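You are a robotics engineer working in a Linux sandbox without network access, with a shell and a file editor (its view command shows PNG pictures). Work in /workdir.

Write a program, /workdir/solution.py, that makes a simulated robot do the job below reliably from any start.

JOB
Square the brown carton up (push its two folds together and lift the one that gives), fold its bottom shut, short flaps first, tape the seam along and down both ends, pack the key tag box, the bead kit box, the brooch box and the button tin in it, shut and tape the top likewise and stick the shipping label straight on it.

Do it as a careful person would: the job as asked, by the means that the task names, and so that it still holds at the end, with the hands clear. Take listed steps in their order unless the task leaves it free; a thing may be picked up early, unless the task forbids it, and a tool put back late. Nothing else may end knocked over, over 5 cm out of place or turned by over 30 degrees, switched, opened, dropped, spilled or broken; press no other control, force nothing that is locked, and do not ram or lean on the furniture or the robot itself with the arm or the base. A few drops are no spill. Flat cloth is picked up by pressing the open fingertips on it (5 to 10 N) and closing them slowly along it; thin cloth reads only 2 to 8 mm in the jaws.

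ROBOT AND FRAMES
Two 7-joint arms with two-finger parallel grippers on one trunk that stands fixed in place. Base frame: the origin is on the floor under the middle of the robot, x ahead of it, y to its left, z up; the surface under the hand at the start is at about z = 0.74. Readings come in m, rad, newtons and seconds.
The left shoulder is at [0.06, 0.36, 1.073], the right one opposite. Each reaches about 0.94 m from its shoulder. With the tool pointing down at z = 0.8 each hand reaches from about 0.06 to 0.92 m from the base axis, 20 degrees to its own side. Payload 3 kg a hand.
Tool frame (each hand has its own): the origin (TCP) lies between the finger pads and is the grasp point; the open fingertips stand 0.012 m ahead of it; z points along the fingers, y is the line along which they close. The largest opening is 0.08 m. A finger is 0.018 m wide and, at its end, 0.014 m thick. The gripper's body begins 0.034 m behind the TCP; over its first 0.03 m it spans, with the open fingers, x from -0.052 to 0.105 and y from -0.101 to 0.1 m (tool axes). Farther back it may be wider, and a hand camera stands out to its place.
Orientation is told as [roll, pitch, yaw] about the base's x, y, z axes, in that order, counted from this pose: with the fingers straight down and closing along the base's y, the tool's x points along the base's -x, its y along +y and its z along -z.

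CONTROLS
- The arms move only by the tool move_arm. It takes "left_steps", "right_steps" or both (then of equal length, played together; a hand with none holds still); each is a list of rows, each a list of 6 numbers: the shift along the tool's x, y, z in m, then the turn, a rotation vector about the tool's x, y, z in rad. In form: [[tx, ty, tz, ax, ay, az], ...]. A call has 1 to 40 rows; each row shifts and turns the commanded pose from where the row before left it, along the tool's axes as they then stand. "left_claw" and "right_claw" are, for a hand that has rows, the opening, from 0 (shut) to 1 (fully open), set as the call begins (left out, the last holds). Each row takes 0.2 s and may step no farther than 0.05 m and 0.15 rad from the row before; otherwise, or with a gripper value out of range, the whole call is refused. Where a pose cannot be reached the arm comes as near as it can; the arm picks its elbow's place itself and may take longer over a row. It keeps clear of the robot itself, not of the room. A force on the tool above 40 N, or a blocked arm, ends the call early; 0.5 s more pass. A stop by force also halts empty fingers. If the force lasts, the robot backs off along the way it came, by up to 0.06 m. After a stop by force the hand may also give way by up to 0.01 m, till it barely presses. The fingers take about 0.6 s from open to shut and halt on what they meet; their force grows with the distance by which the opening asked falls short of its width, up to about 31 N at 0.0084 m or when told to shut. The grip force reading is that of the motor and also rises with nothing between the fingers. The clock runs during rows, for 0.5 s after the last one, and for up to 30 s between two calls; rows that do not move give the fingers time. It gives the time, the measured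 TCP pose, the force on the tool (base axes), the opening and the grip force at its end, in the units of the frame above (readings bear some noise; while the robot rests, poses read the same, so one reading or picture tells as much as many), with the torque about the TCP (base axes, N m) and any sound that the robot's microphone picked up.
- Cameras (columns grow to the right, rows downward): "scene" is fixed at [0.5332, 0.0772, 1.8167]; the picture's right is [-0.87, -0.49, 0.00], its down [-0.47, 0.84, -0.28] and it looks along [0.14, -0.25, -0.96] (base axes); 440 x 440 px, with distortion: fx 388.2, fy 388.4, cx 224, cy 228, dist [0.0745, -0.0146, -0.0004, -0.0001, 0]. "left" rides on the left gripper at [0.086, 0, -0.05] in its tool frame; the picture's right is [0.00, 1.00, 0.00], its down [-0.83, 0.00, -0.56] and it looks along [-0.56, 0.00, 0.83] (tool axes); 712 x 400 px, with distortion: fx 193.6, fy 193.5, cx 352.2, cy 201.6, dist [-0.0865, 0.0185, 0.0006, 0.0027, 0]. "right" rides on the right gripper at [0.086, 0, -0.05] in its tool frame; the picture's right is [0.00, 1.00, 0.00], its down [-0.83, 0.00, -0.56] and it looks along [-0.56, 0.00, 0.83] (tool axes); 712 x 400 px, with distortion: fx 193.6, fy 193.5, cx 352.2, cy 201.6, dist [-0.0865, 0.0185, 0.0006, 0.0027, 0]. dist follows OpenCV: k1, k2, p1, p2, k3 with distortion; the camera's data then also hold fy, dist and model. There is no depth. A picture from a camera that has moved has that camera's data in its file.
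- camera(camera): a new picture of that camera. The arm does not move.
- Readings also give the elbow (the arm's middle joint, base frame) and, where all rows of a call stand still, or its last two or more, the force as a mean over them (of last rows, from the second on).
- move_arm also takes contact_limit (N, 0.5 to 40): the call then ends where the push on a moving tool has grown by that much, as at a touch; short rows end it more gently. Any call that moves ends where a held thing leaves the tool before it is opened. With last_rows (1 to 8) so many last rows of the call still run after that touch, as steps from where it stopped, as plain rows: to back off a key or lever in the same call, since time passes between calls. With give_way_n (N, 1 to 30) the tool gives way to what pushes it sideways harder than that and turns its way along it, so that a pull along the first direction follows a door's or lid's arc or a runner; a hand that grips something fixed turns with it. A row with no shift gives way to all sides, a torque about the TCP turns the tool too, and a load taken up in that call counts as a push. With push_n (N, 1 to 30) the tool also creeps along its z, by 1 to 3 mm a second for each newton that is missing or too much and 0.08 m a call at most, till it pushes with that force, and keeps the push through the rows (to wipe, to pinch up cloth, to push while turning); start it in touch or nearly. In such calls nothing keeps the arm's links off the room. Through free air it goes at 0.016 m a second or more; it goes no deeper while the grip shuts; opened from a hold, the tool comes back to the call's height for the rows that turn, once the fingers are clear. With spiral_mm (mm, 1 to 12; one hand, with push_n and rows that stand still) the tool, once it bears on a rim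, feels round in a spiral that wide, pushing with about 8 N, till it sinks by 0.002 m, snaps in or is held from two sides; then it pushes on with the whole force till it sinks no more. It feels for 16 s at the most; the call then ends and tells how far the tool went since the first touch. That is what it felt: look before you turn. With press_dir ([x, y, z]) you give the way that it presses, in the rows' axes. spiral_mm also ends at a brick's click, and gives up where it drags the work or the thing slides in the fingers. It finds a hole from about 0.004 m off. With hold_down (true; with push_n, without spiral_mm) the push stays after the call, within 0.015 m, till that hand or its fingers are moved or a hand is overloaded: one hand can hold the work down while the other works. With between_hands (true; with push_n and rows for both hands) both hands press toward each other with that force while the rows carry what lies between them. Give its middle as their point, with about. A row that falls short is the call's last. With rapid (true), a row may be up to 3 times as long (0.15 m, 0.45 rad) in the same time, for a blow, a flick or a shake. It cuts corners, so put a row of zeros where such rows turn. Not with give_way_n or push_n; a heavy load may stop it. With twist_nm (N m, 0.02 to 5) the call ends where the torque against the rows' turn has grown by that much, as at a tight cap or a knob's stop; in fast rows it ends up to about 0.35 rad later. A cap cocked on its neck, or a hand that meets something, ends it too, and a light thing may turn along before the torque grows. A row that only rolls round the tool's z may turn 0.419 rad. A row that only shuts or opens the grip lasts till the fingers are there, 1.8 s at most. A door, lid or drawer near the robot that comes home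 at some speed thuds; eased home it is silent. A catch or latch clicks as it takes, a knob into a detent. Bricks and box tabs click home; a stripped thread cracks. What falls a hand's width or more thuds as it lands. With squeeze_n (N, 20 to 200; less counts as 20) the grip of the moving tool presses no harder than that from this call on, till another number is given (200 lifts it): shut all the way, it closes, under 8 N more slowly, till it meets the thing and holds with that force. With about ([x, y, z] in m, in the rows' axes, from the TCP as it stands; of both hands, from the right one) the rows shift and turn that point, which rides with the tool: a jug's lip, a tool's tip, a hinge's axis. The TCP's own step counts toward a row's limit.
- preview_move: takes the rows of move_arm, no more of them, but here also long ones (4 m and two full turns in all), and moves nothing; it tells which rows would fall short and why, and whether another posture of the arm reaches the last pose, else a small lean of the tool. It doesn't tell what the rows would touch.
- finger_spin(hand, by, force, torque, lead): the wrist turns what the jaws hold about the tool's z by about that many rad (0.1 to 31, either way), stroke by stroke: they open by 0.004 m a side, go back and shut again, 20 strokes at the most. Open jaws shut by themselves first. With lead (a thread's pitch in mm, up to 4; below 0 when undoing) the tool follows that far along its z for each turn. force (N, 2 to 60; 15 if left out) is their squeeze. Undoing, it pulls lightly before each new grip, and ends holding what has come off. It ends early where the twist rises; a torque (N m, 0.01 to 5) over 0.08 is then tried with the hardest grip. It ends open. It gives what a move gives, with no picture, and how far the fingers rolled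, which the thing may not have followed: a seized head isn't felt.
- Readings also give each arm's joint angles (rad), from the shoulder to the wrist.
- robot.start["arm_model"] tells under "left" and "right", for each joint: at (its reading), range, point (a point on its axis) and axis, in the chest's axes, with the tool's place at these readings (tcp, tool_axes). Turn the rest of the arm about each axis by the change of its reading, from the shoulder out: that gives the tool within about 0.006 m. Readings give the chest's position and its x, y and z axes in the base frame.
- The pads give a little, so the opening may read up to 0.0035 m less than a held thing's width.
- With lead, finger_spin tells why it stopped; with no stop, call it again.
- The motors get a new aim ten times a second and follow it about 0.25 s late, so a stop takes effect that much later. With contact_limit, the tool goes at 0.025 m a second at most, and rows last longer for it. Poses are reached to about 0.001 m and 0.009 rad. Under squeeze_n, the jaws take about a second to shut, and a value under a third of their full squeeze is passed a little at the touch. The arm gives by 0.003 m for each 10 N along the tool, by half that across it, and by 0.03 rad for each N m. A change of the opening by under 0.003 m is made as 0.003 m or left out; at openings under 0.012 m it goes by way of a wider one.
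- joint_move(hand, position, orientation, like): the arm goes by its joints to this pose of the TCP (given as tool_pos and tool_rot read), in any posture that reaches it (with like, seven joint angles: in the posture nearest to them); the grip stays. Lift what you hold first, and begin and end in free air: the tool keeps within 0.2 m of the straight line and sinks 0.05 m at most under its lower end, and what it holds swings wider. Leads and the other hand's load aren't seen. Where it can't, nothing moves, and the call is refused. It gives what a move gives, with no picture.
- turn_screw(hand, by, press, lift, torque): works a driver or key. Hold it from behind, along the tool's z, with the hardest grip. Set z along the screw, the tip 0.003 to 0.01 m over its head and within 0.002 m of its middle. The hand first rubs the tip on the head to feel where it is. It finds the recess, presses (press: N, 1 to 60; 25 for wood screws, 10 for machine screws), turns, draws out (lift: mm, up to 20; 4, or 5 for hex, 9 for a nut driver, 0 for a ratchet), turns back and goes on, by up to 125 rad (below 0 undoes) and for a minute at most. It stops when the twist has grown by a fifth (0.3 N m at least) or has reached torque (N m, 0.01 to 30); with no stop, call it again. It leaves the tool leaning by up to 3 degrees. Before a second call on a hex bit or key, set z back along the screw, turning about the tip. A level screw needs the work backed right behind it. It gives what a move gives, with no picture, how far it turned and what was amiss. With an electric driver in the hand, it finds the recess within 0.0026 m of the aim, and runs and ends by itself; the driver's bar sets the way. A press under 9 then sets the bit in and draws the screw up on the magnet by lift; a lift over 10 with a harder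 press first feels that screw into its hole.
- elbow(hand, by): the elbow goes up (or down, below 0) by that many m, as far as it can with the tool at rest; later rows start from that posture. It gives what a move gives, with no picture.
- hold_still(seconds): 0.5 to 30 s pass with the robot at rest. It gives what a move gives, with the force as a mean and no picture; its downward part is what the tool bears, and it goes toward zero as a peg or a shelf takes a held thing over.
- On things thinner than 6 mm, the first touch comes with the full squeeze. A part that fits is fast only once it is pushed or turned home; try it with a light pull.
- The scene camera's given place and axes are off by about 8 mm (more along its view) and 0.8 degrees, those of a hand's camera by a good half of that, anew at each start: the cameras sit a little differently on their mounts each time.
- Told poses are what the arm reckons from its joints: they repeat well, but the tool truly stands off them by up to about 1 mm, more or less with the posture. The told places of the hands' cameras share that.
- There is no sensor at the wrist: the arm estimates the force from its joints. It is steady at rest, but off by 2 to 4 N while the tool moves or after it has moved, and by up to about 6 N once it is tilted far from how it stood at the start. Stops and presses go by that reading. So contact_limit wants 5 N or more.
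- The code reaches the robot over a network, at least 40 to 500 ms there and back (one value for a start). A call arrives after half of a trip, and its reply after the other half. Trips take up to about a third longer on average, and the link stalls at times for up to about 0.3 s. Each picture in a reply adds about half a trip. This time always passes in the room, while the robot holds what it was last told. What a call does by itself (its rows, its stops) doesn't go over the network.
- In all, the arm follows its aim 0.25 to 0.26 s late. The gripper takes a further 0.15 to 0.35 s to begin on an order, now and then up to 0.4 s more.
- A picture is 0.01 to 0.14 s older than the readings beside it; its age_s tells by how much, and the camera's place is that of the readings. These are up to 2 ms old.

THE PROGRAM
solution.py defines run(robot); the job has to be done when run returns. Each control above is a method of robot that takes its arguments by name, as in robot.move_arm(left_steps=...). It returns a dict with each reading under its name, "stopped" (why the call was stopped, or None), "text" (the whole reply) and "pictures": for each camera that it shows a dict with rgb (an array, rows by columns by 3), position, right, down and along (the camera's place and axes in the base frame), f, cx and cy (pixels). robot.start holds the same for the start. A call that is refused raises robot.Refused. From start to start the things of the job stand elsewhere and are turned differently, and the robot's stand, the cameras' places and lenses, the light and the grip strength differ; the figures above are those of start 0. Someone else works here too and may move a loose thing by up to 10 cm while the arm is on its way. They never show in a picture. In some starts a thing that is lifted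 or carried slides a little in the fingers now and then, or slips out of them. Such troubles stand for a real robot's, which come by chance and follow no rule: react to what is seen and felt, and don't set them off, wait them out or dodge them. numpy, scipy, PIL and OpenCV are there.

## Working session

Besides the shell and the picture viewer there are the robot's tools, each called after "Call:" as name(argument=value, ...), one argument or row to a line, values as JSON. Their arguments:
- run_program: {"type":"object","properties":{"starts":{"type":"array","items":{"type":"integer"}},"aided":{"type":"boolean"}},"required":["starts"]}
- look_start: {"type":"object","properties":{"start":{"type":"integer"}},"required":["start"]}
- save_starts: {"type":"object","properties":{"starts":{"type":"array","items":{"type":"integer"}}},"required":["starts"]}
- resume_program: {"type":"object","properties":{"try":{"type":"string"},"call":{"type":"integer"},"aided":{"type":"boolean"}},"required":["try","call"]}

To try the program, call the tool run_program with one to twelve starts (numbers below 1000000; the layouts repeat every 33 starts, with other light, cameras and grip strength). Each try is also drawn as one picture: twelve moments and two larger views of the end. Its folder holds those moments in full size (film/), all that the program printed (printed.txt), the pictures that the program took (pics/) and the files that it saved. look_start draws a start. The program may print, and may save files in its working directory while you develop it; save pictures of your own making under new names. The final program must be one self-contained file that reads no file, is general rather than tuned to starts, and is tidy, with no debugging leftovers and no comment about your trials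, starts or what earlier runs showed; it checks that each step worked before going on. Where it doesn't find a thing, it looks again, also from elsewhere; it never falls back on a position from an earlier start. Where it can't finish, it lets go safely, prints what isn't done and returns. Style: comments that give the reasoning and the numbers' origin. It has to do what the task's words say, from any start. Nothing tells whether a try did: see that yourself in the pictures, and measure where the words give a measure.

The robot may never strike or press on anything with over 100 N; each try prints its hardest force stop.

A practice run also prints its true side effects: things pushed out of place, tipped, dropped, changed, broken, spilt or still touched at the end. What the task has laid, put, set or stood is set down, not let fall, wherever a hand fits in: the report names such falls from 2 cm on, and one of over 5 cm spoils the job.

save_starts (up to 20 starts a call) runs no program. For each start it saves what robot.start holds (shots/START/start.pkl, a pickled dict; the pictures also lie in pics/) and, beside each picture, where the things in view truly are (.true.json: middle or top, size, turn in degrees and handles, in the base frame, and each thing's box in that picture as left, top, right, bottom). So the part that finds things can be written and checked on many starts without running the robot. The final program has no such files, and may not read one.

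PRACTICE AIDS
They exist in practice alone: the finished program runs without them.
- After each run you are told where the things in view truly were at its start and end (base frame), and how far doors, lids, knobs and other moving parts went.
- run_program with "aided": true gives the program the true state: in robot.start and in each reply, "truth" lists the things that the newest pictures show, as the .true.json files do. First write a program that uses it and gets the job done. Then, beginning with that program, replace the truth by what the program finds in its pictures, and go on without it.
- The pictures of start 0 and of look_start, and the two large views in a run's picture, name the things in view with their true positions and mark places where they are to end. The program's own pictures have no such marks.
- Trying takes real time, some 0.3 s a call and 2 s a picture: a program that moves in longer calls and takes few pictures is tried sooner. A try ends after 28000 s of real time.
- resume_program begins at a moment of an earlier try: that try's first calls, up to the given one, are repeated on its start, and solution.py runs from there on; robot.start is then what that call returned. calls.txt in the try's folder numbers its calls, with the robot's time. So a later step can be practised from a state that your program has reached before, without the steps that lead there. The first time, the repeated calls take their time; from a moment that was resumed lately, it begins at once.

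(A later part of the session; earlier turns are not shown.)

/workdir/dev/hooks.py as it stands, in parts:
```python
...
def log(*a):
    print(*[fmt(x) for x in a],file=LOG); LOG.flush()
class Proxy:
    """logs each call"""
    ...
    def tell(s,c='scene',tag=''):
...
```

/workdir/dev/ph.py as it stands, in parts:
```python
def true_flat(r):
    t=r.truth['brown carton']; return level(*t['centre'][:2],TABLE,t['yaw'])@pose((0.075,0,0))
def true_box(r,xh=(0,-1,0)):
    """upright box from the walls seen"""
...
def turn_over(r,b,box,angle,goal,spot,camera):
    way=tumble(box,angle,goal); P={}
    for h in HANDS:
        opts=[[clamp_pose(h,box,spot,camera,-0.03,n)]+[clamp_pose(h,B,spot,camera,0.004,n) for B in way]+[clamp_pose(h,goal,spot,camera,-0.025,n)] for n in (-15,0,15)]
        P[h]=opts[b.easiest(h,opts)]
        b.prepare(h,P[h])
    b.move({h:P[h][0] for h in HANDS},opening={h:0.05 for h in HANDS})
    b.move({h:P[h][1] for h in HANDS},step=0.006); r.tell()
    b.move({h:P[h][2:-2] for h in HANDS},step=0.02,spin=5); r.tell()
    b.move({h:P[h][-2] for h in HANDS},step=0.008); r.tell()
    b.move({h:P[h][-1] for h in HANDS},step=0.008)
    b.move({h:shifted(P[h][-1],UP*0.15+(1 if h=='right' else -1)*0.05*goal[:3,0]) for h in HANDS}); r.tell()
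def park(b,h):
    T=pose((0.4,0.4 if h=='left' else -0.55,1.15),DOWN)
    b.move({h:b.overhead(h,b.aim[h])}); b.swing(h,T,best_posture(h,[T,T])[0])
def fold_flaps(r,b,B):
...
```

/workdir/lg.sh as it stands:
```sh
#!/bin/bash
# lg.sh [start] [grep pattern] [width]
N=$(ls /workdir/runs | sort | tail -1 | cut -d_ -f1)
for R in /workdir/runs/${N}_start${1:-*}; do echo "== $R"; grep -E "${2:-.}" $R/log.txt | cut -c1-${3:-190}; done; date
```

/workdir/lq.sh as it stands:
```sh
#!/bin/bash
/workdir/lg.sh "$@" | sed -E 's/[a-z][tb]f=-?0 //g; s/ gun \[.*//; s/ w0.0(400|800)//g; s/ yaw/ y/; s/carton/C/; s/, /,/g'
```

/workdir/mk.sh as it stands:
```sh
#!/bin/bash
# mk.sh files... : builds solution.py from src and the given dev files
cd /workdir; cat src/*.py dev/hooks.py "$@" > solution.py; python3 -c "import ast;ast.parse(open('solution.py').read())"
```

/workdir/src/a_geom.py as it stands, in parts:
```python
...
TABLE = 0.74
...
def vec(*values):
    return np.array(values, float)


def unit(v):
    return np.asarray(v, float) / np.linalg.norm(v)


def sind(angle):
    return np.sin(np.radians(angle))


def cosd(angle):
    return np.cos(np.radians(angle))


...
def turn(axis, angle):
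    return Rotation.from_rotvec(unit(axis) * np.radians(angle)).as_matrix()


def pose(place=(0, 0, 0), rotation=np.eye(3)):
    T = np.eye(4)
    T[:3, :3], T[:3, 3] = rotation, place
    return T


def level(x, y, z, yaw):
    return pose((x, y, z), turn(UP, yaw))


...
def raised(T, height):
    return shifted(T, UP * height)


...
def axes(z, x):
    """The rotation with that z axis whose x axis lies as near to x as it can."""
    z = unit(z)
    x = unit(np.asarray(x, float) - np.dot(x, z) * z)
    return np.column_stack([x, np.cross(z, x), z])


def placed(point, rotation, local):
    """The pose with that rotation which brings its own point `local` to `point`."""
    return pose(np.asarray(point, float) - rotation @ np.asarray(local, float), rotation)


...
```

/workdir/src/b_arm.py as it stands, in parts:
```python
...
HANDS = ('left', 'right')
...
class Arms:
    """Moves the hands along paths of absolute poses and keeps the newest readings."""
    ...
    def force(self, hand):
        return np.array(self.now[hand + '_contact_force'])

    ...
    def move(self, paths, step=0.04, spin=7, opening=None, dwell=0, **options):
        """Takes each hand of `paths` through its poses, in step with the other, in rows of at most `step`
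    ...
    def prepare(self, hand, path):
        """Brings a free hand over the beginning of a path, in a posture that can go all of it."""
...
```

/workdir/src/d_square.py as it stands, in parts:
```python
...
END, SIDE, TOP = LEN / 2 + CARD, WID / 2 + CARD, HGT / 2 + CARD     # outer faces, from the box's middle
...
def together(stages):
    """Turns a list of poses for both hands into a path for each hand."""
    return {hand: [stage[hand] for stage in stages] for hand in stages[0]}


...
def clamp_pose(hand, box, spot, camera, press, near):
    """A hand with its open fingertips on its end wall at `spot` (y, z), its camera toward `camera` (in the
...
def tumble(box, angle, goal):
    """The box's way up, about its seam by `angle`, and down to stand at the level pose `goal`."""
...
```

Call:
resume_program(
  try="051_start15",
  call=28,
  aided=true,
)

```text
start 15: the program ran to its end; ended at 81 s after 24 calls; force stops 0; side effects: order carton right is still touched; order carton left is still touched; picture: runs/053_start15/film.png
truly, at the start (base frame, m): brown carton middle [0.623, -0.202, 0.742], turned -93.0 degrees; key tag box middle [0.573, 0.063, 0.754], turned 80.0 degrees; brown carton inside top [0.578, -0.2, 0.818], turned -93.0 degrees; bead kit box middle [0.567, 0.178, 0.757], turned 12.0 degrees; brooch box middle [0.735, 0.208, 0.756], turned -22.0 degrees; button tin middle [0.725, 0.06, 0.754], turned 59.0 degrees; shipping label middle [0.835, 0.037, 0.815], turned -117.0 degrees; brown carton left wall middle [0.624, -0.167, 0.748], turned to 2.0 degrees (shut 90.0, open 0.0); brown carton left bottom flap middle [0.539, -0.163, 0.748], turned to 0.0 degrees (shut 90.0, open 0.0); brown carton front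 bottom flap middle [0.534, -0.198, 0.742], turned to 0.0 degrees (shut 90.0, open 0.0); brown carton back wall middle [0.616, -0.351, 0.751], turned to 178.0 degrees (shut 90.0, open 0.0); brown carton left top flap middle [0.709, -0.17, 0.748], turned to 0.0 degrees (shut 90.0, open 0.0); brown carton front top flap middle [0.711, -0.205, 0.742], turned to 0.0 degrees (shut 90.0, open 0.0); brown carton back bottom flap middle [0.527, -0.347, 0.751], turned to 0.0 degrees (shut 90.0, open 0.0); brown carton back top flap middle [0.705, -0.355, 0.751], turned to 0.0 degrees (shut 90.0, open 0.0); brown carton right wall middle [0.614, -0.387, 0.744], turned to 2.0 degrees (shut 90.0, open 0.0)
truly, at the end (base frame, m): brown carton middle [0.618, -0.282, 0.791], turned -93.0 degrees; key tag box middle [0.573, 0.063, 0.754], turned 80.0 degrees; brown carton inside top [0.574, -0.279, 0.868], turned -93.0 degrees; brooch box middle [0.735, 0.208, 0.756], turned -22.0 degrees; button tin middle [0.725, 0.06, 0.754], turned 59.0 degrees; shipping label middle [0.835, 0.037, 0.815], turned -117.0 degrees; brown carton left wall middle [0.625, -0.17, 0.868], turned to 90.1 degrees (shut 90.0, open 0.0); brown carton right wall middle [0.612, -0.393, 0.868], turned to 90.1 degrees (shut 90.0, open 0.0); brown carton right top flap middle [0.697, -0.398, 0.868], turned to -0.0 degrees (shut 90.0, open 0.0); brown carton left top flap middle [0.71, -0.175, 0.868], turned to -0.0 degrees (shut 90.0, open 0.0); brown carton left bottom flap middle [0.54, -0.165, 0.868], turned to -0.0 degrees (shut 90.0, open 0.0); brown carton right bottom flap middle [0.527, -0.388, 0.868], turned to -0.0 degrees (shut 90.0, open 0.0); brown carton back wall middle [0.619, -0.281, 0.945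], turned to 89.9 degrees (shut 90.0, open 0.0); brown carton back top flap middle [0.707, -0.286, 0.945], turned to -0.0 degrees (shut 90.0, open 0.0); brown carton back bottom flap middle [0.53, -0.276, 0.945], turned to -0.0 degrees (shut 90.0, open 0.0); brown carton front top flap middle [0.707, -0.287, 0.791], turned to 0.1 degrees (shut 90.0, open 0.0)
truly, parts that move: brown carton left wall turns from 90 (shut) to 0 (open) degrees: 2 at the start, 2 to 90.2 on the way, 90.1 at the end; brown carton left bottom flap turns from 90 (shut) to 0 (open) degrees: 0 at the start, 0 to 0 on the way, -0 at the end; brown carton front bottom flap turns from 90 (shut) to 0 (open) degrees: 0 at the start, 0 to 0.1 on the way, 0.1 at the end; brown carton back wall turns from 90 (shut) to 0 (open) degrees: 178 at the start, 89.8 to 178 on the way, 89.9 at the end; brown carton left top flap turns from 90 (shut) to 0 (open) degrees: 0 at the start, 0 to 0 on the way, -0 at the end; brown carton front top flap turns from 90 (shut) to 0 (open) degrees: 0 at the start, 0 to 0.1 on the way, 0.1 at the end; brown carton back bottom flap turns from 90 (shut) to 0 (open) degrees: 0 at the start, 0 to 0 on the way, -0 at the end; brown carton back top flap turns from 90 (shut) to 0 (open) degrees: 0 at the start, 0 to 0 on the way, -0 at the end
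```

```bash
cd /workdir; ./lq.sh
```

```text
== /workdir/runs/053_start15
#29 t58  L [0.626 -0.136 0.858] F[-0.1 2.7 -1.6] w0.0349 R [0.611 -0.426 0.858] F[2.8 -0.8 5.8] w0.0349 
  TRUTH#30  bw=99 lw=81 rw=81 C [0.619,-0.274,0.742] y -93.0 tilt 0
#31 t60  L [0.626 -0.151 0.858] F[-1.3 3.3 -2.5] w0.0349 R [0.612 -0.412 0.858] F[3.8 0.6 5.7] w0.0349 
  TRUTH#32  bw=95 lw=85 rw=85 C [0.619,-0.274,0.742] y -93.0 tilt 0
#33 t61  L [0.626 -0.155 0.858] F[-0.6 7 -1.5] w0.0349 R [0.612 -0.407 0.859] F[3.3 -2.4 5.9] w0.0352 
  TRUTH#34  bw=92 lw=88 rw=88 C [0.619,-0.277,0.742] y -93.0 tilt 0
#35 t62  L [0.626 -0.156 0.858] F[0 8.7 -0.9] w0.0349 R [0.612 -0.407 0.859] F[2.6 -4.9 5.6] w0.0352 
  TRUTH#36  bw=90 lw=90 rw=90 C [0.619,-0.281,0.742] y -93.0 tilt 0
#37 t63  L [0.627 -0.156 0.858] F[-0.2 12.6 -0.1] w0.0349 R [0.612 -0.407 0.859] F[1.6 -9.1 5.5] w0.0352 
  TRUTH#38  bw=90 lw=90 rw=90 C [0.619,-0.282,0.742] y -94.0 tilt 0
#39 t64  L [0.628 -0.156 0.858] F[-0.9 16.4 1.3] w0.0349 R [0.612 -0.407 0.859] F[3.3 -12.8 4.9] w0.0352 
  TRUTH#40  bw=90 lw=90 rw=90 C [0.619,-0.282,0.742] y -94.0 tilt 0
#41 t66  L [0.628 -0.156 0.906] F[0.3 14.5 -2.5] w0.0349 R [0.612 -0.407 0.908] F[3.5 -11.6 5.2] w0.0352 
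  TRUTH#42  bw=90 lw=90 rw=90 C [0.619,-0.282,0.791] y -94.0 tilt 0
#43 t69  L [0.627 -0.156 0.906] F[0.2 14.5 -2.5] w0.0349 
  TRUTH#44  bw=90 lw=90 rw=90 C [0.619,-0.282,0.791] y -94.0 tilt 0
#45 t72  L [0.627 -0.156 0.906] F[0.2 14.4 -2.4] w0.0349 
  TRUTH#46  bw=90 lw=90 rw=90 C [0.619,-0.282,0.791] y -94.0 tilt 0
#47 t75  L [0.627 -0.156 0.906] F[0.2 14.4 -2.4] w0.0349 
  TRUTH#48  bw=90 lw=90 rw=90 C [0.619,-0.282,0.791] y -94.0 tilt 0
#49 t78  L [0.627 -0.156 0.906] F[0.4 11.4 -2.6] w0.0349 R [0.612 -0.407 0.908] F[3.4 -9.3 5.4] w0.0352 
  TRUTH#50  bw=90 lw=90 rw=90 C [0.619,-0.282,0.791] y -94.0 tilt 0
#51 t81  L [0.626 -0.156 0.907] F[0.8 7.2 -1.9] w0.0349 R [0.612 -0.407 0.908] F[4.4 -4.4 3.5] w0.0351 
  TRUTH#52  bw=90 lw=90 rw=90 C [0.618,-0.282,0.791] y -93.0 tilt 0
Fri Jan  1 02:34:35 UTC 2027
```

```bash
cd /workdir; cat > dev/x7.py <<'EOF'
def run(robot):
    r=Proxy(robot,28); b=Arms(r)
    C=level(0.623,-0.202,TABLE,-93)@pose((0.075+0.005,0,0))
    lying=raised(C,SIDE)@pose(rotation=turn((1,0,0),90))
    up=level(0.65,-0.22,0.866,-85)
    turn_over(r,b,lying,-90,up,(0.035,0.012),unit((0,-1,1)))
    park(b,'left'); r.tell(); B=true_box(r)
    fold_flaps(r,b,B); true_box(r)
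EOF
sed -i 's/spot,camera,0.004,n/spot,camera,0.005,n/' dev/ph.py
./mk.sh dev/ph.py dev/x7.py
```

```text
(no output)
```

Call:
resume_program(
  try="051_start15",
  call=28,
  aided=true,
)

```text
start 15: the program crashed; ended at 74 s after 8 calls; force stops 1, the hardest at 52 N; side effects: order carton back is still touched; order carton right is still touched; picture: runs/054_start15/film.png
truly, at the start (base frame, m): brown carton middle [0.623, -0.202, 0.742], turned -93.0 degrees; key tag box middle [0.573, 0.063, 0.754], turned 80.0 degrees; brown carton inside top [0.578, -0.2, 0.818], turned -93.0 degrees; bead kit box middle [0.567, 0.178, 0.757], turned 12.0 degrees; brooch box middle [0.735, 0.208, 0.756], turned -22.0 degrees; button tin middle [0.725, 0.06, 0.754], turned 59.0 degrees; shipping label middle [0.835, 0.037, 0.815], turned -117.0 degrees; brown carton left wall middle [0.624, -0.167, 0.748], turned to 2.0 degrees (shut 90.0, open 0.0); brown carton left bottom flap middle [0.539, -0.163, 0.748], turned to 0.0 degrees (shut 90.0, open 0.0); brown carton front bottom flap middle [0.534, -0.198, 0.742], turned to 0.0 degrees (shut 90.0, open 0.0); brown carton back wall middle [0.616, -0.351, 0.751], turned to 178.0 degrees (shut 90.0, open 0.0); brown carton left top flap middle [0.709, -0.17, 0.748], turned to 0.0 degrees (shut 90.0, open 0.0); brown carton front top flap middle [0.711, -0.205, 0.742], turned to 0.0 degrees (shut 90.0, open 0.0); brown carton back bottom flap middle [0.527, -0.347, 0.751], turned to 0.0 degrees (shut 90.0, open 0.0); brown carton back top flap middle [0.705, -0.355, 0.751], turned to 0.0 degrees (shut 90.0, open 0.0); brown carton right wall middle [0.614, -0.387, 0.744], turned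 to 2.0 degrees (shut 90.0, open 0.0)
truly, at the end (base frame, m): key tag box middle [0.573, 0.063, 0.754], turned 80.0 degrees; bead kit box middle [0.567, 0.178, 0.757], turned 12.0 degrees; brooch box middle [0.735, 0.208, 0.756], turned -22.0 degrees; button tin middle [0.725, 0.06, 0.754], turned 59.0 degrees; shipping label middle [0.835, 0.037, 0.815], turned -117.0 degrees; brown carton left top flap middle [0.682, -0.125, 0.817], turned to 0.0 degrees (shut 90.0, open 0.0); brown carton back top flap middle [0.709, -0.249, 0.892], turned to 0.3 degrees (shut 90.0, open 0.0); brown carton back wall middle [0.622, -0.265, 0.893], turned to 101.3 degrees (shut 90.0, open 0.0); brown carton right top flap middle [0.723, -0.345, 0.817], turned to -0.0 degrees (shut 90.0, open 0.0); brown carton right wall middle [0.64, -0.361, 0.817], turned to 78.7 degrees (shut 90.0, open 0.0); brown carton left wall middle [0.598, -0.141, 0.818], turned to 78.7 degrees (shut 90.0, open 0.0); brown carton back bottom flap middle [0.535, -0.282, 0.893], turned to 0.1 degrees (shut 90.0, open 0.0); brown carton left bottom flap middle [0.515, -0.157, 0.818], turned to -0.0 degrees (shut 90.0, open 0.0); brown carton front top flap middle [0.703, -0.22, 0.742], turned to 1.1 degrees (shut 90.0, open 0.0); label feeder middle [0.858, 0.026, 0.777], turned -117.0 degrees; brown carton front bottom flap middle [0.529, -0.253, 0.743], turned to 1.2 degrees (shut 90.0, open 0.0)
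truly, parts that move: brown carton left wall turns from 90 (shut) to 0 (open) degrees: 2 at the start, 2 to 81.5 on the way, 78.7 at the end; brown carton left bottom flap turns from 90 (shut) to 0 (open) degrees: 0 at the start, 0 to 0 on the way, -0 at the end; brown carton front bottom flap turns from 90 (shut) to 0 (open) degrees: 0 at the start, 0 to 1.2 on the way, 1.2 at the end; brown carton back wall turns from 90 (shut) to 0 (open) degrees: 178 at the start, 98.5 to 178 on the way, 101.3 at the end; brown carton left top flap turns from 90 (shut) to 0 (open) degrees: 0 at the start, 0 to 0 on the way, 0 at the end; brown carton front top flap turns from 90 (shut) to 0 (open) degrees: 0 at the start, 0 to 1.1 on the way, 1.1 at the end; brown carton back bottom flap turns from 90 (shut) to 0 (open) degrees: 0 at the start, 0 to 0.1 on the way, 0.1 at the end; brown carton back top flap turns from 90 (shut) to 0 (open) degrees: 0 at the start, 0 to 0.3 on the way, 0.3 at the end
Traceback (most recent call last):
  File "solution.py", line 502, in run
    turn_over(r,b,lying,-90,up,(0.035,0.012),unit((0,-1,1)))
    ~~~~~~~~~^^^^^^^^^^^^^^^^^^^^^^^^^^^^^^^^^^^^^^^^^^^^^^^
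  File "solution.py", line 482, in turn_over
    b.move({h:P[h][-2] for h in HANDS},step=0.008); r.tell()
    ~~~~~~^^^^^^^^^^^^^^^^^^^^^^^^^^^^^^^^^^^^^^^^
  File "solution.py", line 277, in move
    raise Trouble(stopped)
<run_path>.Trouble: stopped in row 4 (right hand): the force on the tool passed its limit at 52 N (the readings are from after the stop); the commanded pose is now the measured one
```

```bash
cd /workdir; ./lq.sh
```

```text
== /workdir/runs/054_start15
#29 t58  L [0.614 -0.123 1.099] F[-0.3 2.6 -1.5] w0.0499 
#30 t61  R [0.602 -0.438 1.1] F[4.1 0.4 4.6] w0.0499 
#31 t63  L [0.617 -0.124 0.856] F[-0.1 2.6 -0.8] w0.0499 R [0.602 -0.44 0.857] F[5 1.2 3] w0.0499 
#32 t65  L [0.617 -0.157 0.856] F[0.7 6.2 -1.4] w0.0503 R [0.604 -0.406 0.857] F[4.6 -1.1 2.7] w0.0499 
  TRUTH#33  bw=110 lw=70 C [0.608,-0.269,0.765] y -100.0 tilt 12
#34 t72  L [0.669 -0.095 0.934] F[0.9 2.3 -0.4] w0.0499 R [0.692 -0.34 0.932] F[2.9 0.7 5.1] w0.0499 
  TRUTH#35  bw=98 fbf=1 ftf=1 lw=82
#36 t74  L [0.67 -0.093 0.914] F[0.1 1.3 -2.3] w0.0499 R [0.696 -0.344 0.93] F[3.9 -0.4 6.2] w0.0496 >> stopped in row 4 (right hand): the force on the tool passed its limit at 52 N (the rea
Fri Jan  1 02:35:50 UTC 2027
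```

```bash
cd /workdir; cat > dev/x8.py <<'EOF'
def run(robot):
    r=Proxy(robot); b=Arms(r); C=true_flat(r)
    L=C@placed((-0.16,0,0.007),axes((0,0,-1),(-1,0,0)),(0,0,0.012))
    b.prepare('left',[raised(L,0.05),L]); b.move({'left':raised(L,0.03)},opening={'left':0.04}); b.move({'left':raised(L,-0.009)},step=0.005)
    for lean in (0,8,20,35,-8,-20,-35):
        R=axes((sind(lean),0,-cosd(lean)),(1,0,0))
        T=lambda y,z:C@placed((0.11,y,0.007+z+0.009*abs(sind(lean))),R,(0,0,0.012))
        if lean==0: b.prepare('right',[T(0,0.03),T(0,0)])
        b.move({'right':T(0,0.02)},opening={'right':0.03}); r.quiet=True
        b.move({'right':T(0,-0.006)},step=0.005); F=[]
        for y in (0.015,-0.015):
            b.move({'right':T(y,-0.006)},step=0.005); F.append(b.force('right'))
        log('LEAN',lean,(F[0]-F[1])/2,(F[0]+F[1])/2)
        b.move({'right':T(-0.015,0.02)}); log('LEAN zero',b.force('right'))
    r.tell()
EOF
./mk.sh dev/ph.py dev/x8.py
```

```text
(no output)
```

Call:
run_program(
  starts=[15],
  aided=true,
)

```text
start 15: the program crashed; ended at 5 s after 2 calls; force stops 0; side effects: none; picture: runs/055_start15/film.png
truly, at the start (base frame, m): brown carton middle [0.623, -0.202, 0.742], turned -93.0 degrees; key tag box middle [0.573, 0.063, 0.754], turned 80.0 degrees; brown carton inside top [0.578, -0.2, 0.818], turned -93.0 degrees; bead kit box middle [0.567, 0.178, 0.757], turned 12.0 degrees; brooch box middle [0.735, 0.208, 0.756], turned -22.0 degrees; button tin middle [0.725, 0.06, 0.754], turned 59.0 degrees; shipping label middle [0.835, 0.037, 0.815], turned -117.0 degrees; brown carton left wall middle [0.624, -0.167, 0.748], turned to 2.0 degrees (shut 90.0, open 0.0); brown carton left bottom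 flap middle [0.539, -0.163, 0.748], turned to 0.0 degrees (shut 90.0, open 0.0); brown carton front bottom flap middle [0.534, -0.198, 0.742], turned to 0.0 degrees (shut 90.0, open 0.0); brown carton back wall middle [0.616, -0.351, 0.751], turned to 178.0 degrees (shut 90.0, open 0.0); brown carton left top flap middle [0.709, -0.17, 0.748], turned to 0.0 degrees (shut 90.0, open 0.0); brown carton front top flap middle [0.711, -0.205, 0.742], turned to 0.0 degrees (shut 90.0, open 0.0); brown carton back bottom flap middle [0.527, -0.347, 0.751], turned to 0.0 degrees (shut 90.0, open 0.0); brown carton back top flap middle [0.705, -0.355, 0.751], turned to 0.0 degrees (shut 90.0, open 0.0); brown carton right wall middle [0.614, -0.387, 0.744], turned to 2.0 degrees (shut 90.0, open 0.0)
truly, at the end (base frame, m): brown carton middle [0.623, -0.202, 0.742], turned -93.0 degrees; key tag box middle [0.573, 0.063, 0.754], turned 80.0 degrees; brown carton inside top [0.578, -0.2, 0.818], turned -93.0 degrees; bead kit box middle [0.567, 0.178, 0.757], turned 12.0 degrees; brooch box middle [0.735, 0.208, 0.756], turned -22.0 degrees; button tin middle [0.725, 0.06, 0.754], turned 59.0 degrees; shipping label middle [0.835, 0.037, 0.815], turned -117.0 degrees; brown carton left wall middle [0.624, -0.167, 0.748], turned to 2.0 degrees (shut 90.0, open 0.0); brown carton left bottom flap middle [0.539, -0.163, 0.748], turned to 0.0 degrees (shut 90.0, open 0.0); brown carton front bottom flap middle [0.534, -0.198, 0.742], turned to 0.0 degrees (shut 90.0, open 0.0); brown carton left top flap middle [0.709, -0.17, 0.748], turned to 0.0 degrees (shut 90.0, open 0.0); brown carton front top flap middle [0.711, -0.205, 0.742], turned to 0.0 degrees (shut 90.0, open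 0.0); brown carton back wall middle [0.616, -0.351, 0.751], turned to 178.0 degrees (shut 90.0, open 0.0); brown carton back bottom flap middle [0.527, -0.347, 0.751], turned to 0.0 degrees (shut 90.0, open 0.0); label feeder middle [0.858, 0.026, 0.777], turned -117.0 degrees; brown carton back top flap middle [0.705, -0.355, 0.751], turned to 0.0 degrees (shut 90.0, open 0.0)
truly, parts that move: brown carton left wall turns from 90 (shut) to 0 (open) degrees: 2 at the start, 2 to 2 on the way, 2 at the end; brown carton left bottom flap turns from 90 (shut) to 0 (open) degrees: 0 at the start, 0 to 0 on the way, 0 at the end; brown carton front bottom flap turns from 90 (shut) to 0 (open) degrees: 0 at the start, 0 to 0 on the way, 0 at the end; brown carton back wall turns from 90 (shut) to 0 (open) degrees: 178 at the start, 178 to 178 on the way, 178 at the end; brown carton left top flap turns from 90 (shut) to 0 (open) degrees: 0 at the start, 0 to 0 on the way, 0 at the end; brown carton front top flap turns from 90 (shut) to 0 (open) degrees: 0 at the start, 0 to 0 on the way, 0 at the end; brown carton back bottom flap turns from 90 (shut) to 0 (open) degrees: 0 at the start, 0 to 0 on the way, 0 at the end; brown carton back top flap turns from 90 (shut) to 0 (open) degrees: 0 at the start, 0 to 0 on the way, 0 at the end
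Traceback (most recent call last):
  File "solution.py", line 500, in run
    b.prepare('left',[raised(L,0.05),L]); b.move({'left':raised(L,0.03)},opening={'left':0.04}); b.move({'left':raised(L,-0.009)},step=0.005)
                                          ~~~~~~^^^^^^^^^^^^^^^^^^^^^^^^^^^^^^^^^^^^^^^^^^^^^^^
  File "solution.py", line 277, in move
    raise Trouble(stopped)
<run_path>.Trouble: the left hand fell short
```

```bash
cd /workdir; ./lq.sh '*' 'LEAN|TRUTH'
```

```text
== /workdir/runs/055_start15
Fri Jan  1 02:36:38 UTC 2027
```

```bash
cd /workdir; cat runs/055_start15/log.txt; cat runs/055_start15/calls.txt | cut -c1-200; ls runs/055_start15
```

```text
#1 t4  L [0.551 -0.053 1.1] F[0 0.6 -1.7] w0.0800 
#2 t5  L [0.588 -0.084 0.95] F[-0.4 0.9 -0.4] w0.0400 
1 3.6 s move_arm
2 5.2 s move_arm
calls.txt
film
film.png
log.txt
pics
printed.txt
solution.py
```

```bash
cd /workdir; sed -i "s/C=true_flat(r)$/C=true_flat(r); park(b,'right')/" dev/x8.py; ./mk.sh dev/ph.py dev/x8.py
```

```text
(no output)
```

Call:
run_program(
  starts=[15],
  aided=true,
)

```text
start 15: the program ran to its end; ended at 67 s after 42 calls; force stops 0; side effects: order carton left is still touched; picture: runs/056_start15/film.png
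truly, at the start (base frame, m): brown carton middle [0.623, -0.202, 0.742], turned -93.0 degrees; key tag box middle [0.573, 0.063, 0.754], turned 80.0 degrees; brown carton inside top [0.578, -0.2, 0.818], turned -93.0 degrees; bead kit box middle [0.567, 0.178, 0.757], turned 12.0 degrees; brooch box middle [0.735, 0.208, 0.756], turned -22.0 degrees; button tin middle [0.725, 0.06, 0.754], turned 59.0 degrees; shipping label middle [0.835, 0.037, 0.815], turned -117.0 degrees; brown carton left wall middle [0.624, -0.167, 0.748], turned to 2.0 degrees (shut 90.0, open 0.0); brown carton left bottom flap middle [0.539, -0.163, 0.748], turned to 0.0 degrees (shut 90.0, open 0.0); brown carton front bottom flap middle [0.534, -0.198, 0.742], turned to 0.0 degrees (shut 90.0, open 0.0); brown carton back wall middle [0.616, -0.351, 0.751], turned to 178.0 degrees (shut 90.0, open 0.0); brown carton left top flap middle [0.709, -0.17, 0.748], turned to 0.0 degrees (shut 90.0, open 0.0); brown carton front top flap middle [0.711, -0.205, 0.742], turned to 0.0 degrees (shut 90.0, open 0.0); brown carton back bottom flap middle [0.527, -0.347, 0.751], turned to 0.0 degrees (shut 90.0, open 0.0); brown carton back top flap middle [0.705, -0.355, 0.751], turned to 0.0 degrees (shut 90.0, open 0.0); brown carton right wall middle [0.614, -0.387, 0.744], turned to 2.0 degrees (shut 90.0, open 0.0)
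truly, at the end (base frame, m): brown carton middle [0.601, -0.206, 0.742], turned -109.0 degrees; key tag box middle [0.573, 0.063, 0.754], turned 80.0 degrees; brown carton inside top [0.559, -0.191, 0.818], turned -109.0 degrees; bead kit box middle [0.567, 0.178, 0.757], turned 12.0 degrees; brooch box middle [0.735, 0.208, 0.756], turned -22.0 degrees; button tin middle [0.725, 0.06, 0.754], turned 59.0 degrees; shipping label middle [0.835, 0.037, 0.815], turned -117.0 degrees; brown carton right top flap middle [0.619, -0.408, 0.744], turned to -0.1 degrees (shut 90.0, open 0.0); brown carton back top flap middle [0.635, -0.377, 0.751], turned to 0.5 degrees (shut 90.0, open 0.0); brown carton left wall middle [0.613, -0.173, 0.748], turned to 2.0 degrees (shut 90.0, open 0.0); brown carton right wall middle [0.539, -0.38, 0.744], turned to 2.0 degrees (shut 90.0, open 0.0); brown carton back wall middle [0.551, -0.347, 0.751], turned to 178.0 degrees (shut 90.0, open 0.0); brown carton left bottom flap middle [0.532, -0.144, 0.748], turned to 0.0 degrees (shut 90.0, open 0.0); brown carton left top flap middle [0.693, -0.201, 0.748], turned to 0.0 degrees (shut 90.0, open 0.0); brown carton front bottom flap middle [0.517, -0.176, 0.742], turned to 0.1 degrees (shut 90.0, open 0.0); brown carton front top flap middle [0.685, -0.235, 0.742], turned to 0.1 degrees (shut 90.0, open 0.0)
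truly, parts that move: brown carton left wall turns from 90 (shut) to 0 (open) degrees: 2 at the start, 2 to 2 on the way, 2 at the end; brown carton left bottom flap turns from 90 (shut) to 0 (open) degrees: 0 at the start, 0 to 0 on the way, 0 at the end; brown carton front bottom flap turns from 90 (shut) to 0 (open) degrees: 0 at the start, 0 to 0.1 on the way, 0.1 at the end; brown carton back wall turns from 90 (shut) to 0 (open) degrees: 178 at the start, 178 to 178 on the way, 178 at the end; brown carton left top flap turns from 90 (shut) to 0 (open) degrees: 0 at the start, 0 to 0 on the way, 0 at the end; brown carton front top flap turns from 90 (shut) to 0 (open) degrees: 0 at the start, 0 to 0.1 on the way, 0.1 at the end; brown carton back bottom flap turns from 90 (shut) to 0 (open) degrees: 0 at the start, 0 to 0 on the way, 0 at the end; brown carton back top flap turns from 90 (shut) to 0 (open) degrees: 0 at the start, 0 to 0.5 on the way, 0.5 at the end
```

```bash
cd /workdir; ./lq.sh '*' 'LEAN|TRUTH|>>'
```

```text
== /workdir/runs/056_start15
LEAN 0 [-13.05 1.55 3.45] [-1.25 0.15 24.45]
LEAN zero [1 1.3 0]
LEAN 8 [-11.95 -1.95 2.85] [-1.15 -0.35 26.65]
LEAN zero [-0.8 0.2 1.6]
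LEAN 20 [-13.6 -0.35 3.35] [-2.4 -0.95 27.65]
LEAN zero [0.1 1 2]
LEAN 35 [-14.35 0.4 3.35] [-0.25 -1.1 28.55]
LEAN zero [-0.4 1.2 0.8]
LEAN -8 [-13.55 -0.15 3.05] [-0.75 0.25 27.95]
LEAN zero [0.3 -0.7 1.1]
LEAN -20 [-12.8 -1.1 1.6] [-1.2 2.1 28.5]
LEAN zero [2 0.5 3.2]
LEAN -35 [-13.8 -0.5 1.85] [0.5 0.2 28.15]
LEAN zero [1.4 0 3.4]
  TRUTH#42  bw=178 lw=2 C [0.601,-0.206,0.742] y -109.0 tilt 0
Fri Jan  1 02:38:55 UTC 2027
```

```bash
cd /workdir; cat > dev/x7.py <<'EOF'
def run(robot):
    r=Proxy(robot,28); b=Arms(r)
    C=level(0.623,-0.202,TABLE,-93)@pose((0.075+0.005,0,0))
    box=raised(C,SIDE)@pose(rotation=turn((1,0,0),90))
    def P(p,B=box,phi=90,y=0.04): return {h:clamp_pose(h,B,(y,0.0),vec(0,-cosd(phi),sind(phi)),p,5) for h in HANDS}
    b.move(together([P(-0.04,raised(box,0.03),0),P(-0.04,raised(box,0.03),45),P(-0.04,raised(box,0.02),90),P(-0.02)]),opening={h:0.035 for h in HANDS})
    b.move(P(0.005),step=0.004); r.tell()
    up=level(0.65,-0.22,0.866,-85)
    way=tumble(box,-90,up)
    for B in way[1:]:
        b.move(P(0.005,B),step=0.01,spin=4); r.tell()
    b.move(P(-0.02,up),step=0.005); r.tell()
EOF
./mk.sh dev/ph.py dev/x7.py
```

```text
(no output)
```

Call:
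resume_program(
  try="051_start15",
  call=28,
  aided=true,
)

```text
start 15: the program ran to its end; ended at 79 s after 27 calls; force stops 0; side effects: order carton right is still touched; order carton right top is still touched; picture: runs/057_start15/film.png
truly, at the start (base frame, m): brown carton middle [0.623, -0.202, 0.742], turned -93.0 degrees; key tag box middle [0.573, 0.063, 0.754], turned 80.0 degrees; brown carton inside top [0.578, -0.2, 0.818], turned -93.0 degrees; bead kit box middle [0.567, 0.178, 0.757], turned 12.0 degrees; brooch box middle [0.735, 0.208, 0.756], turned -22.0 degrees; button tin middle [0.725, 0.06, 0.754], turned 59.0 degrees; shipping label middle [0.835, 0.037, 0.815], turned -117.0 degrees; brown carton left wall middle [0.624, -0.167, 0.748], turned to 2.0 degrees (shut 90.0, open 0.0); brown carton left bottom flap middle [0.539, -0.163, 0.748], turned to 0.0 degrees (shut 90.0, open 0.0); brown carton front bottom flap middle [0.534, -0.198, 0.742], turned to 0.0 degrees (shut 90.0, open 0.0); brown carton back wall middle [0.616, -0.351, 0.751], turned to 178.0 degrees (shut 90.0, open 0.0); brown carton left top flap middle [0.709, -0.17, 0.748], turned to 0.0 degrees (shut 90.0, open 0.0); brown carton front top flap middle [0.711, -0.205, 0.742], turned to 0.0 degrees (shut 90.0, open 0.0); brown carton back bottom flap middle [0.527, -0.347, 0.751], turned to 0.0 degrees (shut 90.0, open 0.0); brown carton back top flap middle [0.705, -0.355, 0.751], turned to 0.0 degrees (shut 90.0, open 0.0); brown carton right wall middle [0.614, -0.387, 0.744], turned to 2.0 degrees (shut 90.0, open 0.0)
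truly, at the end (base frame, m): brown carton middle [0.622, -0.247, 0.742], turned -85.0 degrees; key tag box middle [0.573, 0.063, 0.754], turned 80.0 degrees; brooch box middle [0.735, 0.208, 0.756], turned -22.0 degrees; button tin middle [0.725, 0.06, 0.754], turned 59.0 degrees; shipping label middle [0.835, 0.037, 0.815], turned -117.0 degrees; brown carton right top flap middle [0.717, -0.348, 0.818], turned to 0.3 degrees (shut 90.0, open 0.0); brown carton left top flap middle [0.697, -0.126, 0.819], turned to 0.5 degrees (shut 90.0, open 0.0); brown carton right wall middle [0.632, -0.356, 0.819], turned to 92.4 degrees (shut 90.0, open 0.0); brown carton left wall middle [0.612, -0.133, 0.819], turned to 92.4 degrees (shut 90.0, open 0.0); brown carton back top flap middle [0.71, -0.233, 0.895], turned to 0.0 degrees (shut 90.0, open 0.0); brown carton back wall middle [0.622, -0.241, 0.895], turned to 87.6 degrees (shut 90.0, open 0.0); brown carton right bottom flap middle [0.547, -0.363, 0.819], turned to -0.0 degrees (shut 90.0, open 0.0); brown carton left bottom flap middle [0.528, -0.14, 0.819], turned to -0.0 degrees (shut 90.0, open 0.0); brown carton front top flap middle [0.711, -0.24, 0.742], turned to 0.9 degrees (shut 90.0, open 0.0); brown carton back bottom flap middle [0.533, -0.249, 0.895], turned to 0.1 degrees (shut 90.0, open 0.0); label feeder middle [0.858, 0.026, 0.777], turned -117.0 degrees
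truly, parts that move: brown carton left wall turns from 90 (shut) to 0 (open) degrees: 2 at the start, 2 to 110.2 on the way, 92.4 at the end; brown carton left bottom flap turns from 90 (shut) to 0 (open) degrees: 0 at the start, 0 to 0 on the way, -0 at the end; brown carton front bottom flap turns from 90 (shut) to 0 (open) degrees: 0 at the start, 0 to 1.1 on the way, 1 at the end; brown carton back wall turns from 90 (shut) to 0 (open) degrees: 178 at the start, 69.8 to 178 on the way, 87.6 at the end; brown carton left top flap turns from 90 (shut) to 0 (open) degrees: 0 at the start, 0 to 0.5 on the way, 0.5 at the end; brown carton front top flap turns from 90 (shut) to 0 (open) degrees: 0 at the start, 0 to 4.3 on the way, 0.9 at the end; brown carton back bottom flap turns from 90 (shut) to 0 (open) degrees: 0 at the start, 0 to 0.1 on the way, 0.1 at the end; brown carton back top flap turns from 90 (shut) to 0 (open) degrees: 0 at the start, 0 to 0 on the way, 0 at the end
```

```bash
cd /workdir; ./lq.sh | sed 's/ w0.03[0-9]*//g'
```

```text
== /workdir/runs/057_start15
#29 t58  L [0.626 -0.136 0.857] F[-0.7 2.6 -1.2] R [0.611 -0.427 0.857] F[4.8 -0.1 3.9] 
#30 t60  L [0.627 -0.156 0.858] F[-0.9 14.1 0.2] R [0.612 -0.407 0.859] F[5.1 -8.7 9.6] 
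  TRUTH#31  bw=90 lw=90 rw=90 C [0.619,-0.281,0.742] y -93.0 tilt 0
#32 t63  L [0.628 -0.156 0.956] F[0.3 9.9 -1.9] R [0.612 -0.407 0.958] F[4.8 -11 3.2] 
  TRUTH#33  bw=90 lw=90 rw=90 C [0.619,-0.282,0.841] y -93.0 tilt 0
#34 t64  L [0.634 -0.148 0.955] F[0.9 12.8 -3.5] R [0.623 -0.401 0.957] F[3.5 -10.5 4.9] 
  TRUTH#35  bw=90 lw=90 rw=90
#36 t66  L [0.641 -0.141 0.954] F[0 11.8 -1.7] R [0.634 -0.395 0.956] F[3.6 -10.9 3.9] 
  TRUTH#37  bw=90 lw=90 rw=90
#38 t67  L [0.648 -0.133 0.953] F[-1.1 10.8 -2.3] R [0.645 -0.388 0.955] F[2.9 -10.6 4.4] 
  TRUTH#39  bw=90 lw=90 rw=90 C [0.592,-0.261,0.851] y -91.0 tilt 30
#40 t69  L [0.654 -0.126 0.95] F[-1 10.6 -2.5] R [0.656 -0.382 0.951] F[2.1 -10.4 4.2] 
  TRUTH#41  bw=90 lw=90 rw=90 C [0.584,-0.255,0.858] y -90.0 tilt 40
#42 t70  L [0.66 -0.12 0.947] F[1.1 6.8 -0.7] R [0.667 -0.372 0.948] F[3.3 -4.6 3.4] 
  TRUTH#43  bw=76 ftf=1 lw=104 rw=104
#44 t71  L [0.666 -0.113 0.942] F[-0.3 6.3 -1.2] R [0.676 -0.364 0.943] F[3.8 -4.2 3.4] 
  TRUTH#45  bw=76 ftf=1 lw=104 rw=104
#46 t73  L [0.672 -0.105 0.936] F[0.3 7.3 -2.3] R [0.686 -0.356 0.938] F[1.4 -2.3 4.5] 
  TRUTH#47  bw=75 ftf=2 lw=105 rtf=-0
#48 t74  L [0.676 -0.098 0.93] F[0.5 5.9 -2.4] R [0.694 -0.349 0.932] F[3.3 -3.5 4.4] 
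  TRUTH#49  bw=74 ftf=3 lw=106 rbf=-0
#50 t76  L [0.679 -0.09 0.923] F[0.5 7.9 -1.6] R [0.7 -0.341 0.925] F[2.3 -4.8 5.2] 
  TRUTH#51  bw=72 ftf=4 lw=108 rbf=-0
#52 t78  L [0.678 -0.092 0.871] F[-1.3 4.9 -0.6] R [0.7 -0.34 0.871] F[2 -2.1 4.7] 
  TRUTH#53  bw=70 fbf=1 ftf=1 lw=110 rw=110
#54 t79  L [0.676 -0.068 0.871] F[-1.2 2 0.2] R [0.702 -0.364 0.872] F[2.2 0.6 2.8] 
  TRUTH#55  bw=88 fbf=1 ftf=1 lw=92 rw=92
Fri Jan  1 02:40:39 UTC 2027
```

```bash
cd /workdir; cat > dev/x7.py <<'EOF'
def run(robot):
    r=Proxy(robot,30); b=Arms(r)
    C=level(0.623,-0.202,TABLE,-93)@pose((0.075+0.005,0,0))
    box=raised(C,SIDE)@pose(rotation=turn((1,0,0),90))
    def P(p,B,lean): return {h:clamp_pose(h,B,(0.04,0.0),vec(0,0,1),p,5+lean) for h in HANDS}
    b.aim=P(0.005,box,0)
    B=raised(box,0.02)
    b.move(P(0.005,B,0),step=0.01); r.tell()
    for lean in (10,15,20,25,30,35,20,0,-10,-15,-20,-25,-30):
        b.move(P(0.005,B,lean),spin=3,dwell=3); r.tell('scene',str(lean))
EOF
./mk.sh dev/ph.py dev/x7.py
```

```text
(no output)
```

Call:
resume_program(
  try="057_start15",
  call=30,
  aided=true,
)

```text
start 15: the program ran to its end; ended at 87 s after 28 calls; force stops 0; side effects: order carton right is still touched; order carton left is still touched; picture: runs/058_start15/film.png
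truly, at the start (base frame, m): brown carton middle [0.623, -0.202, 0.742], turned -93.0 degrees; key tag box middle [0.573, 0.063, 0.754], turned 80.0 degrees; brown carton inside top [0.578, -0.2, 0.818], turned -93.0 degrees; bead kit box middle [0.567, 0.178, 0.757], turned 12.0 degrees; brooch box middle [0.735, 0.208, 0.756], turned -22.0 degrees; button tin middle [0.725, 0.06, 0.754], turned 59.0 degrees; shipping label middle [0.835, 0.037, 0.815], turned -117.0 degrees; brown carton left wall middle [0.624, -0.167, 0.748], turned to 2.0 degrees (shut 90.0, open 0.0); brown carton left bottom flap middle [0.539, -0.163, 0.748], turned to 0.0 degrees (shut 90.0, open 0.0); brown carton front bottom flap middle [0.534, -0.198, 0.742], turned to 0.0 degrees (shut 90.0, open 0.0); brown carton back wall middle [0.616, -0.351, 0.751], turned to 178.0 degrees (shut 90.0, open 0.0); brown carton left top flap middle [0.709, -0.17, 0.748], turned to 0.0 degrees (shut 90.0, open 0.0); brown carton front top flap middle [0.711, -0.205, 0.742], turned to 0.0 degrees (shut 90.0, open 0.0); brown carton back bottom flap middle [0.527, -0.347, 0.751], turned to 0.0 degrees (shut 90.0, open 0.0); brown carton back top flap middle [0.705, -0.355, 0.751], turned to 0.0 degrees (shut 90.0, open 0.0); brown carton right wall middle [0.614, -0.387, 0.744], turned to 2.0 degrees (shut 90.0, open 0.0)
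truly, at the end (base frame, m): brown carton middle [0.618, -0.282, 0.761], turned -93.0 degrees; key tag box middle [0.573, 0.063, 0.754], turned 80.0 degrees; bead kit box middle [0.567, 0.178, 0.757], turned 12.0 degrees; button tin middle [0.725, 0.06, 0.754], turned 59.0 degrees; shipping label middle [0.835, 0.037, 0.815], turned -117.0 degrees; brown carton left wall middle [0.625, -0.17, 0.838], turned to 90.1 degrees (shut 90.0, open 0.0); brown carton right wall middle [0.612, -0.393, 0.837], turned to 90.1 degrees (shut 90.0, open 0.0); brown carton left top flap middle [0.71, -0.175, 0.838], turned to -0.0 degrees (shut 90.0, open 0.0); brown carton right top flap middle [0.697, -0.398, 0.837], turned to -0.0 degrees (shut 90.0, open 0.0); brown carton left bottom flap middle [0.54, -0.166, 0.838], turned to 1.0 degrees (shut 90.0, open 0.0); brown carton right bottom flap middle [0.527, -0.388, 0.837], turned to -0.0 degrees (shut 90.0, open 0.0); brown carton back wall middle [0.619, -0.282, 0.914], turned to 89.9 degrees (shut 90.0, open 0.0); brown carton back top flap middle [0.707, -0.287, 0.914], turned to -0.0 degrees (shut 90.0, open 0.0); brown carton back bottom flap middle [0.53, -0.277, 0.915], turned to -0.0 degrees (shut 90.0, open 0.0); brown carton front top flap middle [0.707, -0.287, 0.76], turned to 0.1 degrees (shut 90.0, open 0.0); brown carton front bottom flap middle [0.53, -0.276, 0.761], turned to 0.1 degrees (shut 90.0, open 0.0)
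truly, parts that move: brown carton left wall turns from 90 (shut) to 0 (open) degrees: 2 at the start, 2 to 90.3 on the way, 90.1 at the end; brown carton left bottom flap turns from 90 (shut) to 0 (open) degrees: 0 at the start, 0 to 1 on the way, 1 at the end; brown carton front bottom flap turns from 90 (shut) to 0 (open) degrees: 0 at the start, 0 to 0.1 on the way, 0.1 at the end; brown carton back wall turns from 90 (shut) to 0 (open) degrees: 178 at the start, 89.7 to 178 on the way, 89.9 at the end; brown carton left top flap turns from 90 (shut) to 0 (open) degrees: 0 at the start, 0 to 0 on the way, -0 at the end; brown carton front top flap turns from 90 (shut) to 0 (open) degrees: 0 at the start, 0 to 0.1 on the way, 0.1 at the end; brown carton back bottom flap turns from 90 (shut) to 0 (open) degrees: 0 at the start, 0 to 0 on the way, -0 at the end; brown carton back top flap turns from 90 (shut) to 0 (open) degrees: 0 at the start, 0 to 0 on the way, -0 at the end
```

```bash
cd /workdir; ./lq.sh | sed 's/ w0.03[0-9]*//g'
```

```text
== /workdir/runs/058_start15
#31 t61  L [0.627 -0.157 0.876] F[0.2 14 -2.7] R [0.612 -0.408 0.879] F[2.5 -10.9 6.4] 
  TRUTH#32  bw=90 lw=90 rw=90 C [0.619,-0.282,0.761] y -93.0 tilt 0
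#33 t64  L [0.625 -0.154 0.876] F[0.1 9.6 -1.9] R [0.61 -0.408 0.878] F[4.4 -10 3.5] 
  TRUTH#34 10 bw=90 lw=90 rw=90 C [0.619,-0.282,0.76] y -93.0 tilt 0
#35 t65  L [0.623 -0.154 0.876] F[0.6 12.4 -1.8] R [0.608 -0.409 0.878] F[3.9 -10.5 5] 
  TRUTH#36 15 bw=90 lw=90 rw=90 C [0.619,-0.282,0.761] y -93.0 tilt 0
#37 t67  L [0.623 -0.154 0.876] F[0.1 12.9 -1.7] R [0.608 -0.409 0.878] F[1.9 -11.2 6.1] 
  TRUTH#38 20 bw=90 lw=90 rw=90 C [0.62,-0.282,0.76] y -93.0 tilt 0
#39 t69  L [0.621 -0.153 0.876] F[0.6 12.3 -2.2] R [0.607 -0.409 0.878] F[0.7 -11.9 3.7] 
  TRUTH#40 25 bw=90 lw=90 rw=90 C [0.62,-0.282,0.76] y -93.0 tilt 0
#41 t71  L [0.62 -0.153 0.877] F[2.4 10.9 -1.6] R [0.605 -0.41 0.878] F[3 -10 6.1] 
  TRUTH#42 30 bw=90 lw=90 rw=90 C [0.62,-0.282,0.761] y -93.0 tilt 0
#43 t72  L [0.62 -0.153 0.876] F[0.9 10.7 -1] R [0.604 -0.41 0.879] F[3.3 -10.6 4.8] 
  TRUTH#44 35 bw=90 lbf=1 lw=90 rw=90 C [0.62,-0.282,0.76] y -93.0 tilt 0
#45 t75  L [0.622 -0.154 0.876] F[1.4 11.2 -2.9] R [0.608 -0.409 0.878] F[2.1 -9.7 4.5] 
  TRUTH#46 20 bw=90 lbf=1 lw=90 rw=90 C [0.618,-0.282,0.76] y -93.0 tilt 0
#47 t78  L [0.627 -0.157 0.876] F[-0.4 12.6 -0.6] R [0.612 -0.408 0.878] F[4 -11 5.5] 
  TRUTH#48 0 bw=90 lbf=1 lw=90 rw=90 C [0.618,-0.283,0.76] y -93.0 tilt 0
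#49 t80  L [0.63 -0.155 0.877] F[0.4 12.9 -0.2] R [0.614 -0.408 0.878] F[3.4 -9.9 4.9] 
  TRUTH#50 -10 bw=90 lbf=1 lw=90 rw=90 C [0.619,-0.282,0.761] y -94.0 tilt 0
#51 t82  L [0.631 -0.154 0.877] F[0.6 12.4 -0.5] R [0.615 -0.409 0.878] F[3.8 -10.4 3] 
  TRUTH#52 -15 bw=90 lbf=1 lw=90 rw=90 C [0.619,-0.282,0.761] y -94.0 tilt 0
#53 t83  L [0.632 -0.154 0.877] F[0.7 14.8 -2.4] R [0.616 -0.409 0.878] F[3.8 -9.5 4.2] 
  TRUTH#54 -20 bw=90 lbf=1 lw=90 rw=90 C [0.618,-0.282,0.761] y -94.0 tilt 0
#55 t85  L [0.632 -0.154 0.877] F[1.9 14.5 -2.2] R [0.617 -0.41 0.878] F[3.9 -10.7 4.1] 
  TRUTH#56 -25 bw=90 lbf=1 lw=90 rw=90 C [0.618,-0.282,0.761] y -94.0 tilt 0
#57 t87  L [0.633 -0.154 0.877] F[-1.1 13.9 -1.4] R [0.618 -0.41 0.878] F[5 -10.1 3.6] 
  TRUTH#58 -30 bw=90 lbf=1 lw=90 rw=90 C [0.618,-0.282,0.761] y -93.0 tilt 0
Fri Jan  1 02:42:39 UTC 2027
```

```bash
cd /workdir; cat > dev/x7.py <<'EOF'
def run(robot):
    r=Proxy(robot,30); b=Arms(r)
    C=level(0.623,-0.202,TABLE,-93)@pose((0.075+0.005,0,0))
    box=raised(C,SIDE)@pose(rotation=turn((1,0,0),90))
    def P(p,B,lean): return {h:clamp_pose(h,B,(0.04,0.0),vec(0,0,1),p,5+lean) for h in HANDS}
    b.aim=P(0.005,box,0)
    for lean in (0,20):
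      for p in (0.005,0.009):
        b.move(P(-0.003,box,lean),step=0.01); b.move(P(p,box,lean),step=0.003)
        for dz in (-0.003,-0.006,-0.009):
            b.move(P(p,raised(box,dz),lean),step=0.002)
        log('---')
EOF
./mk.sh dev/ph.py dev/x7.py
```

```text
(no output)
```

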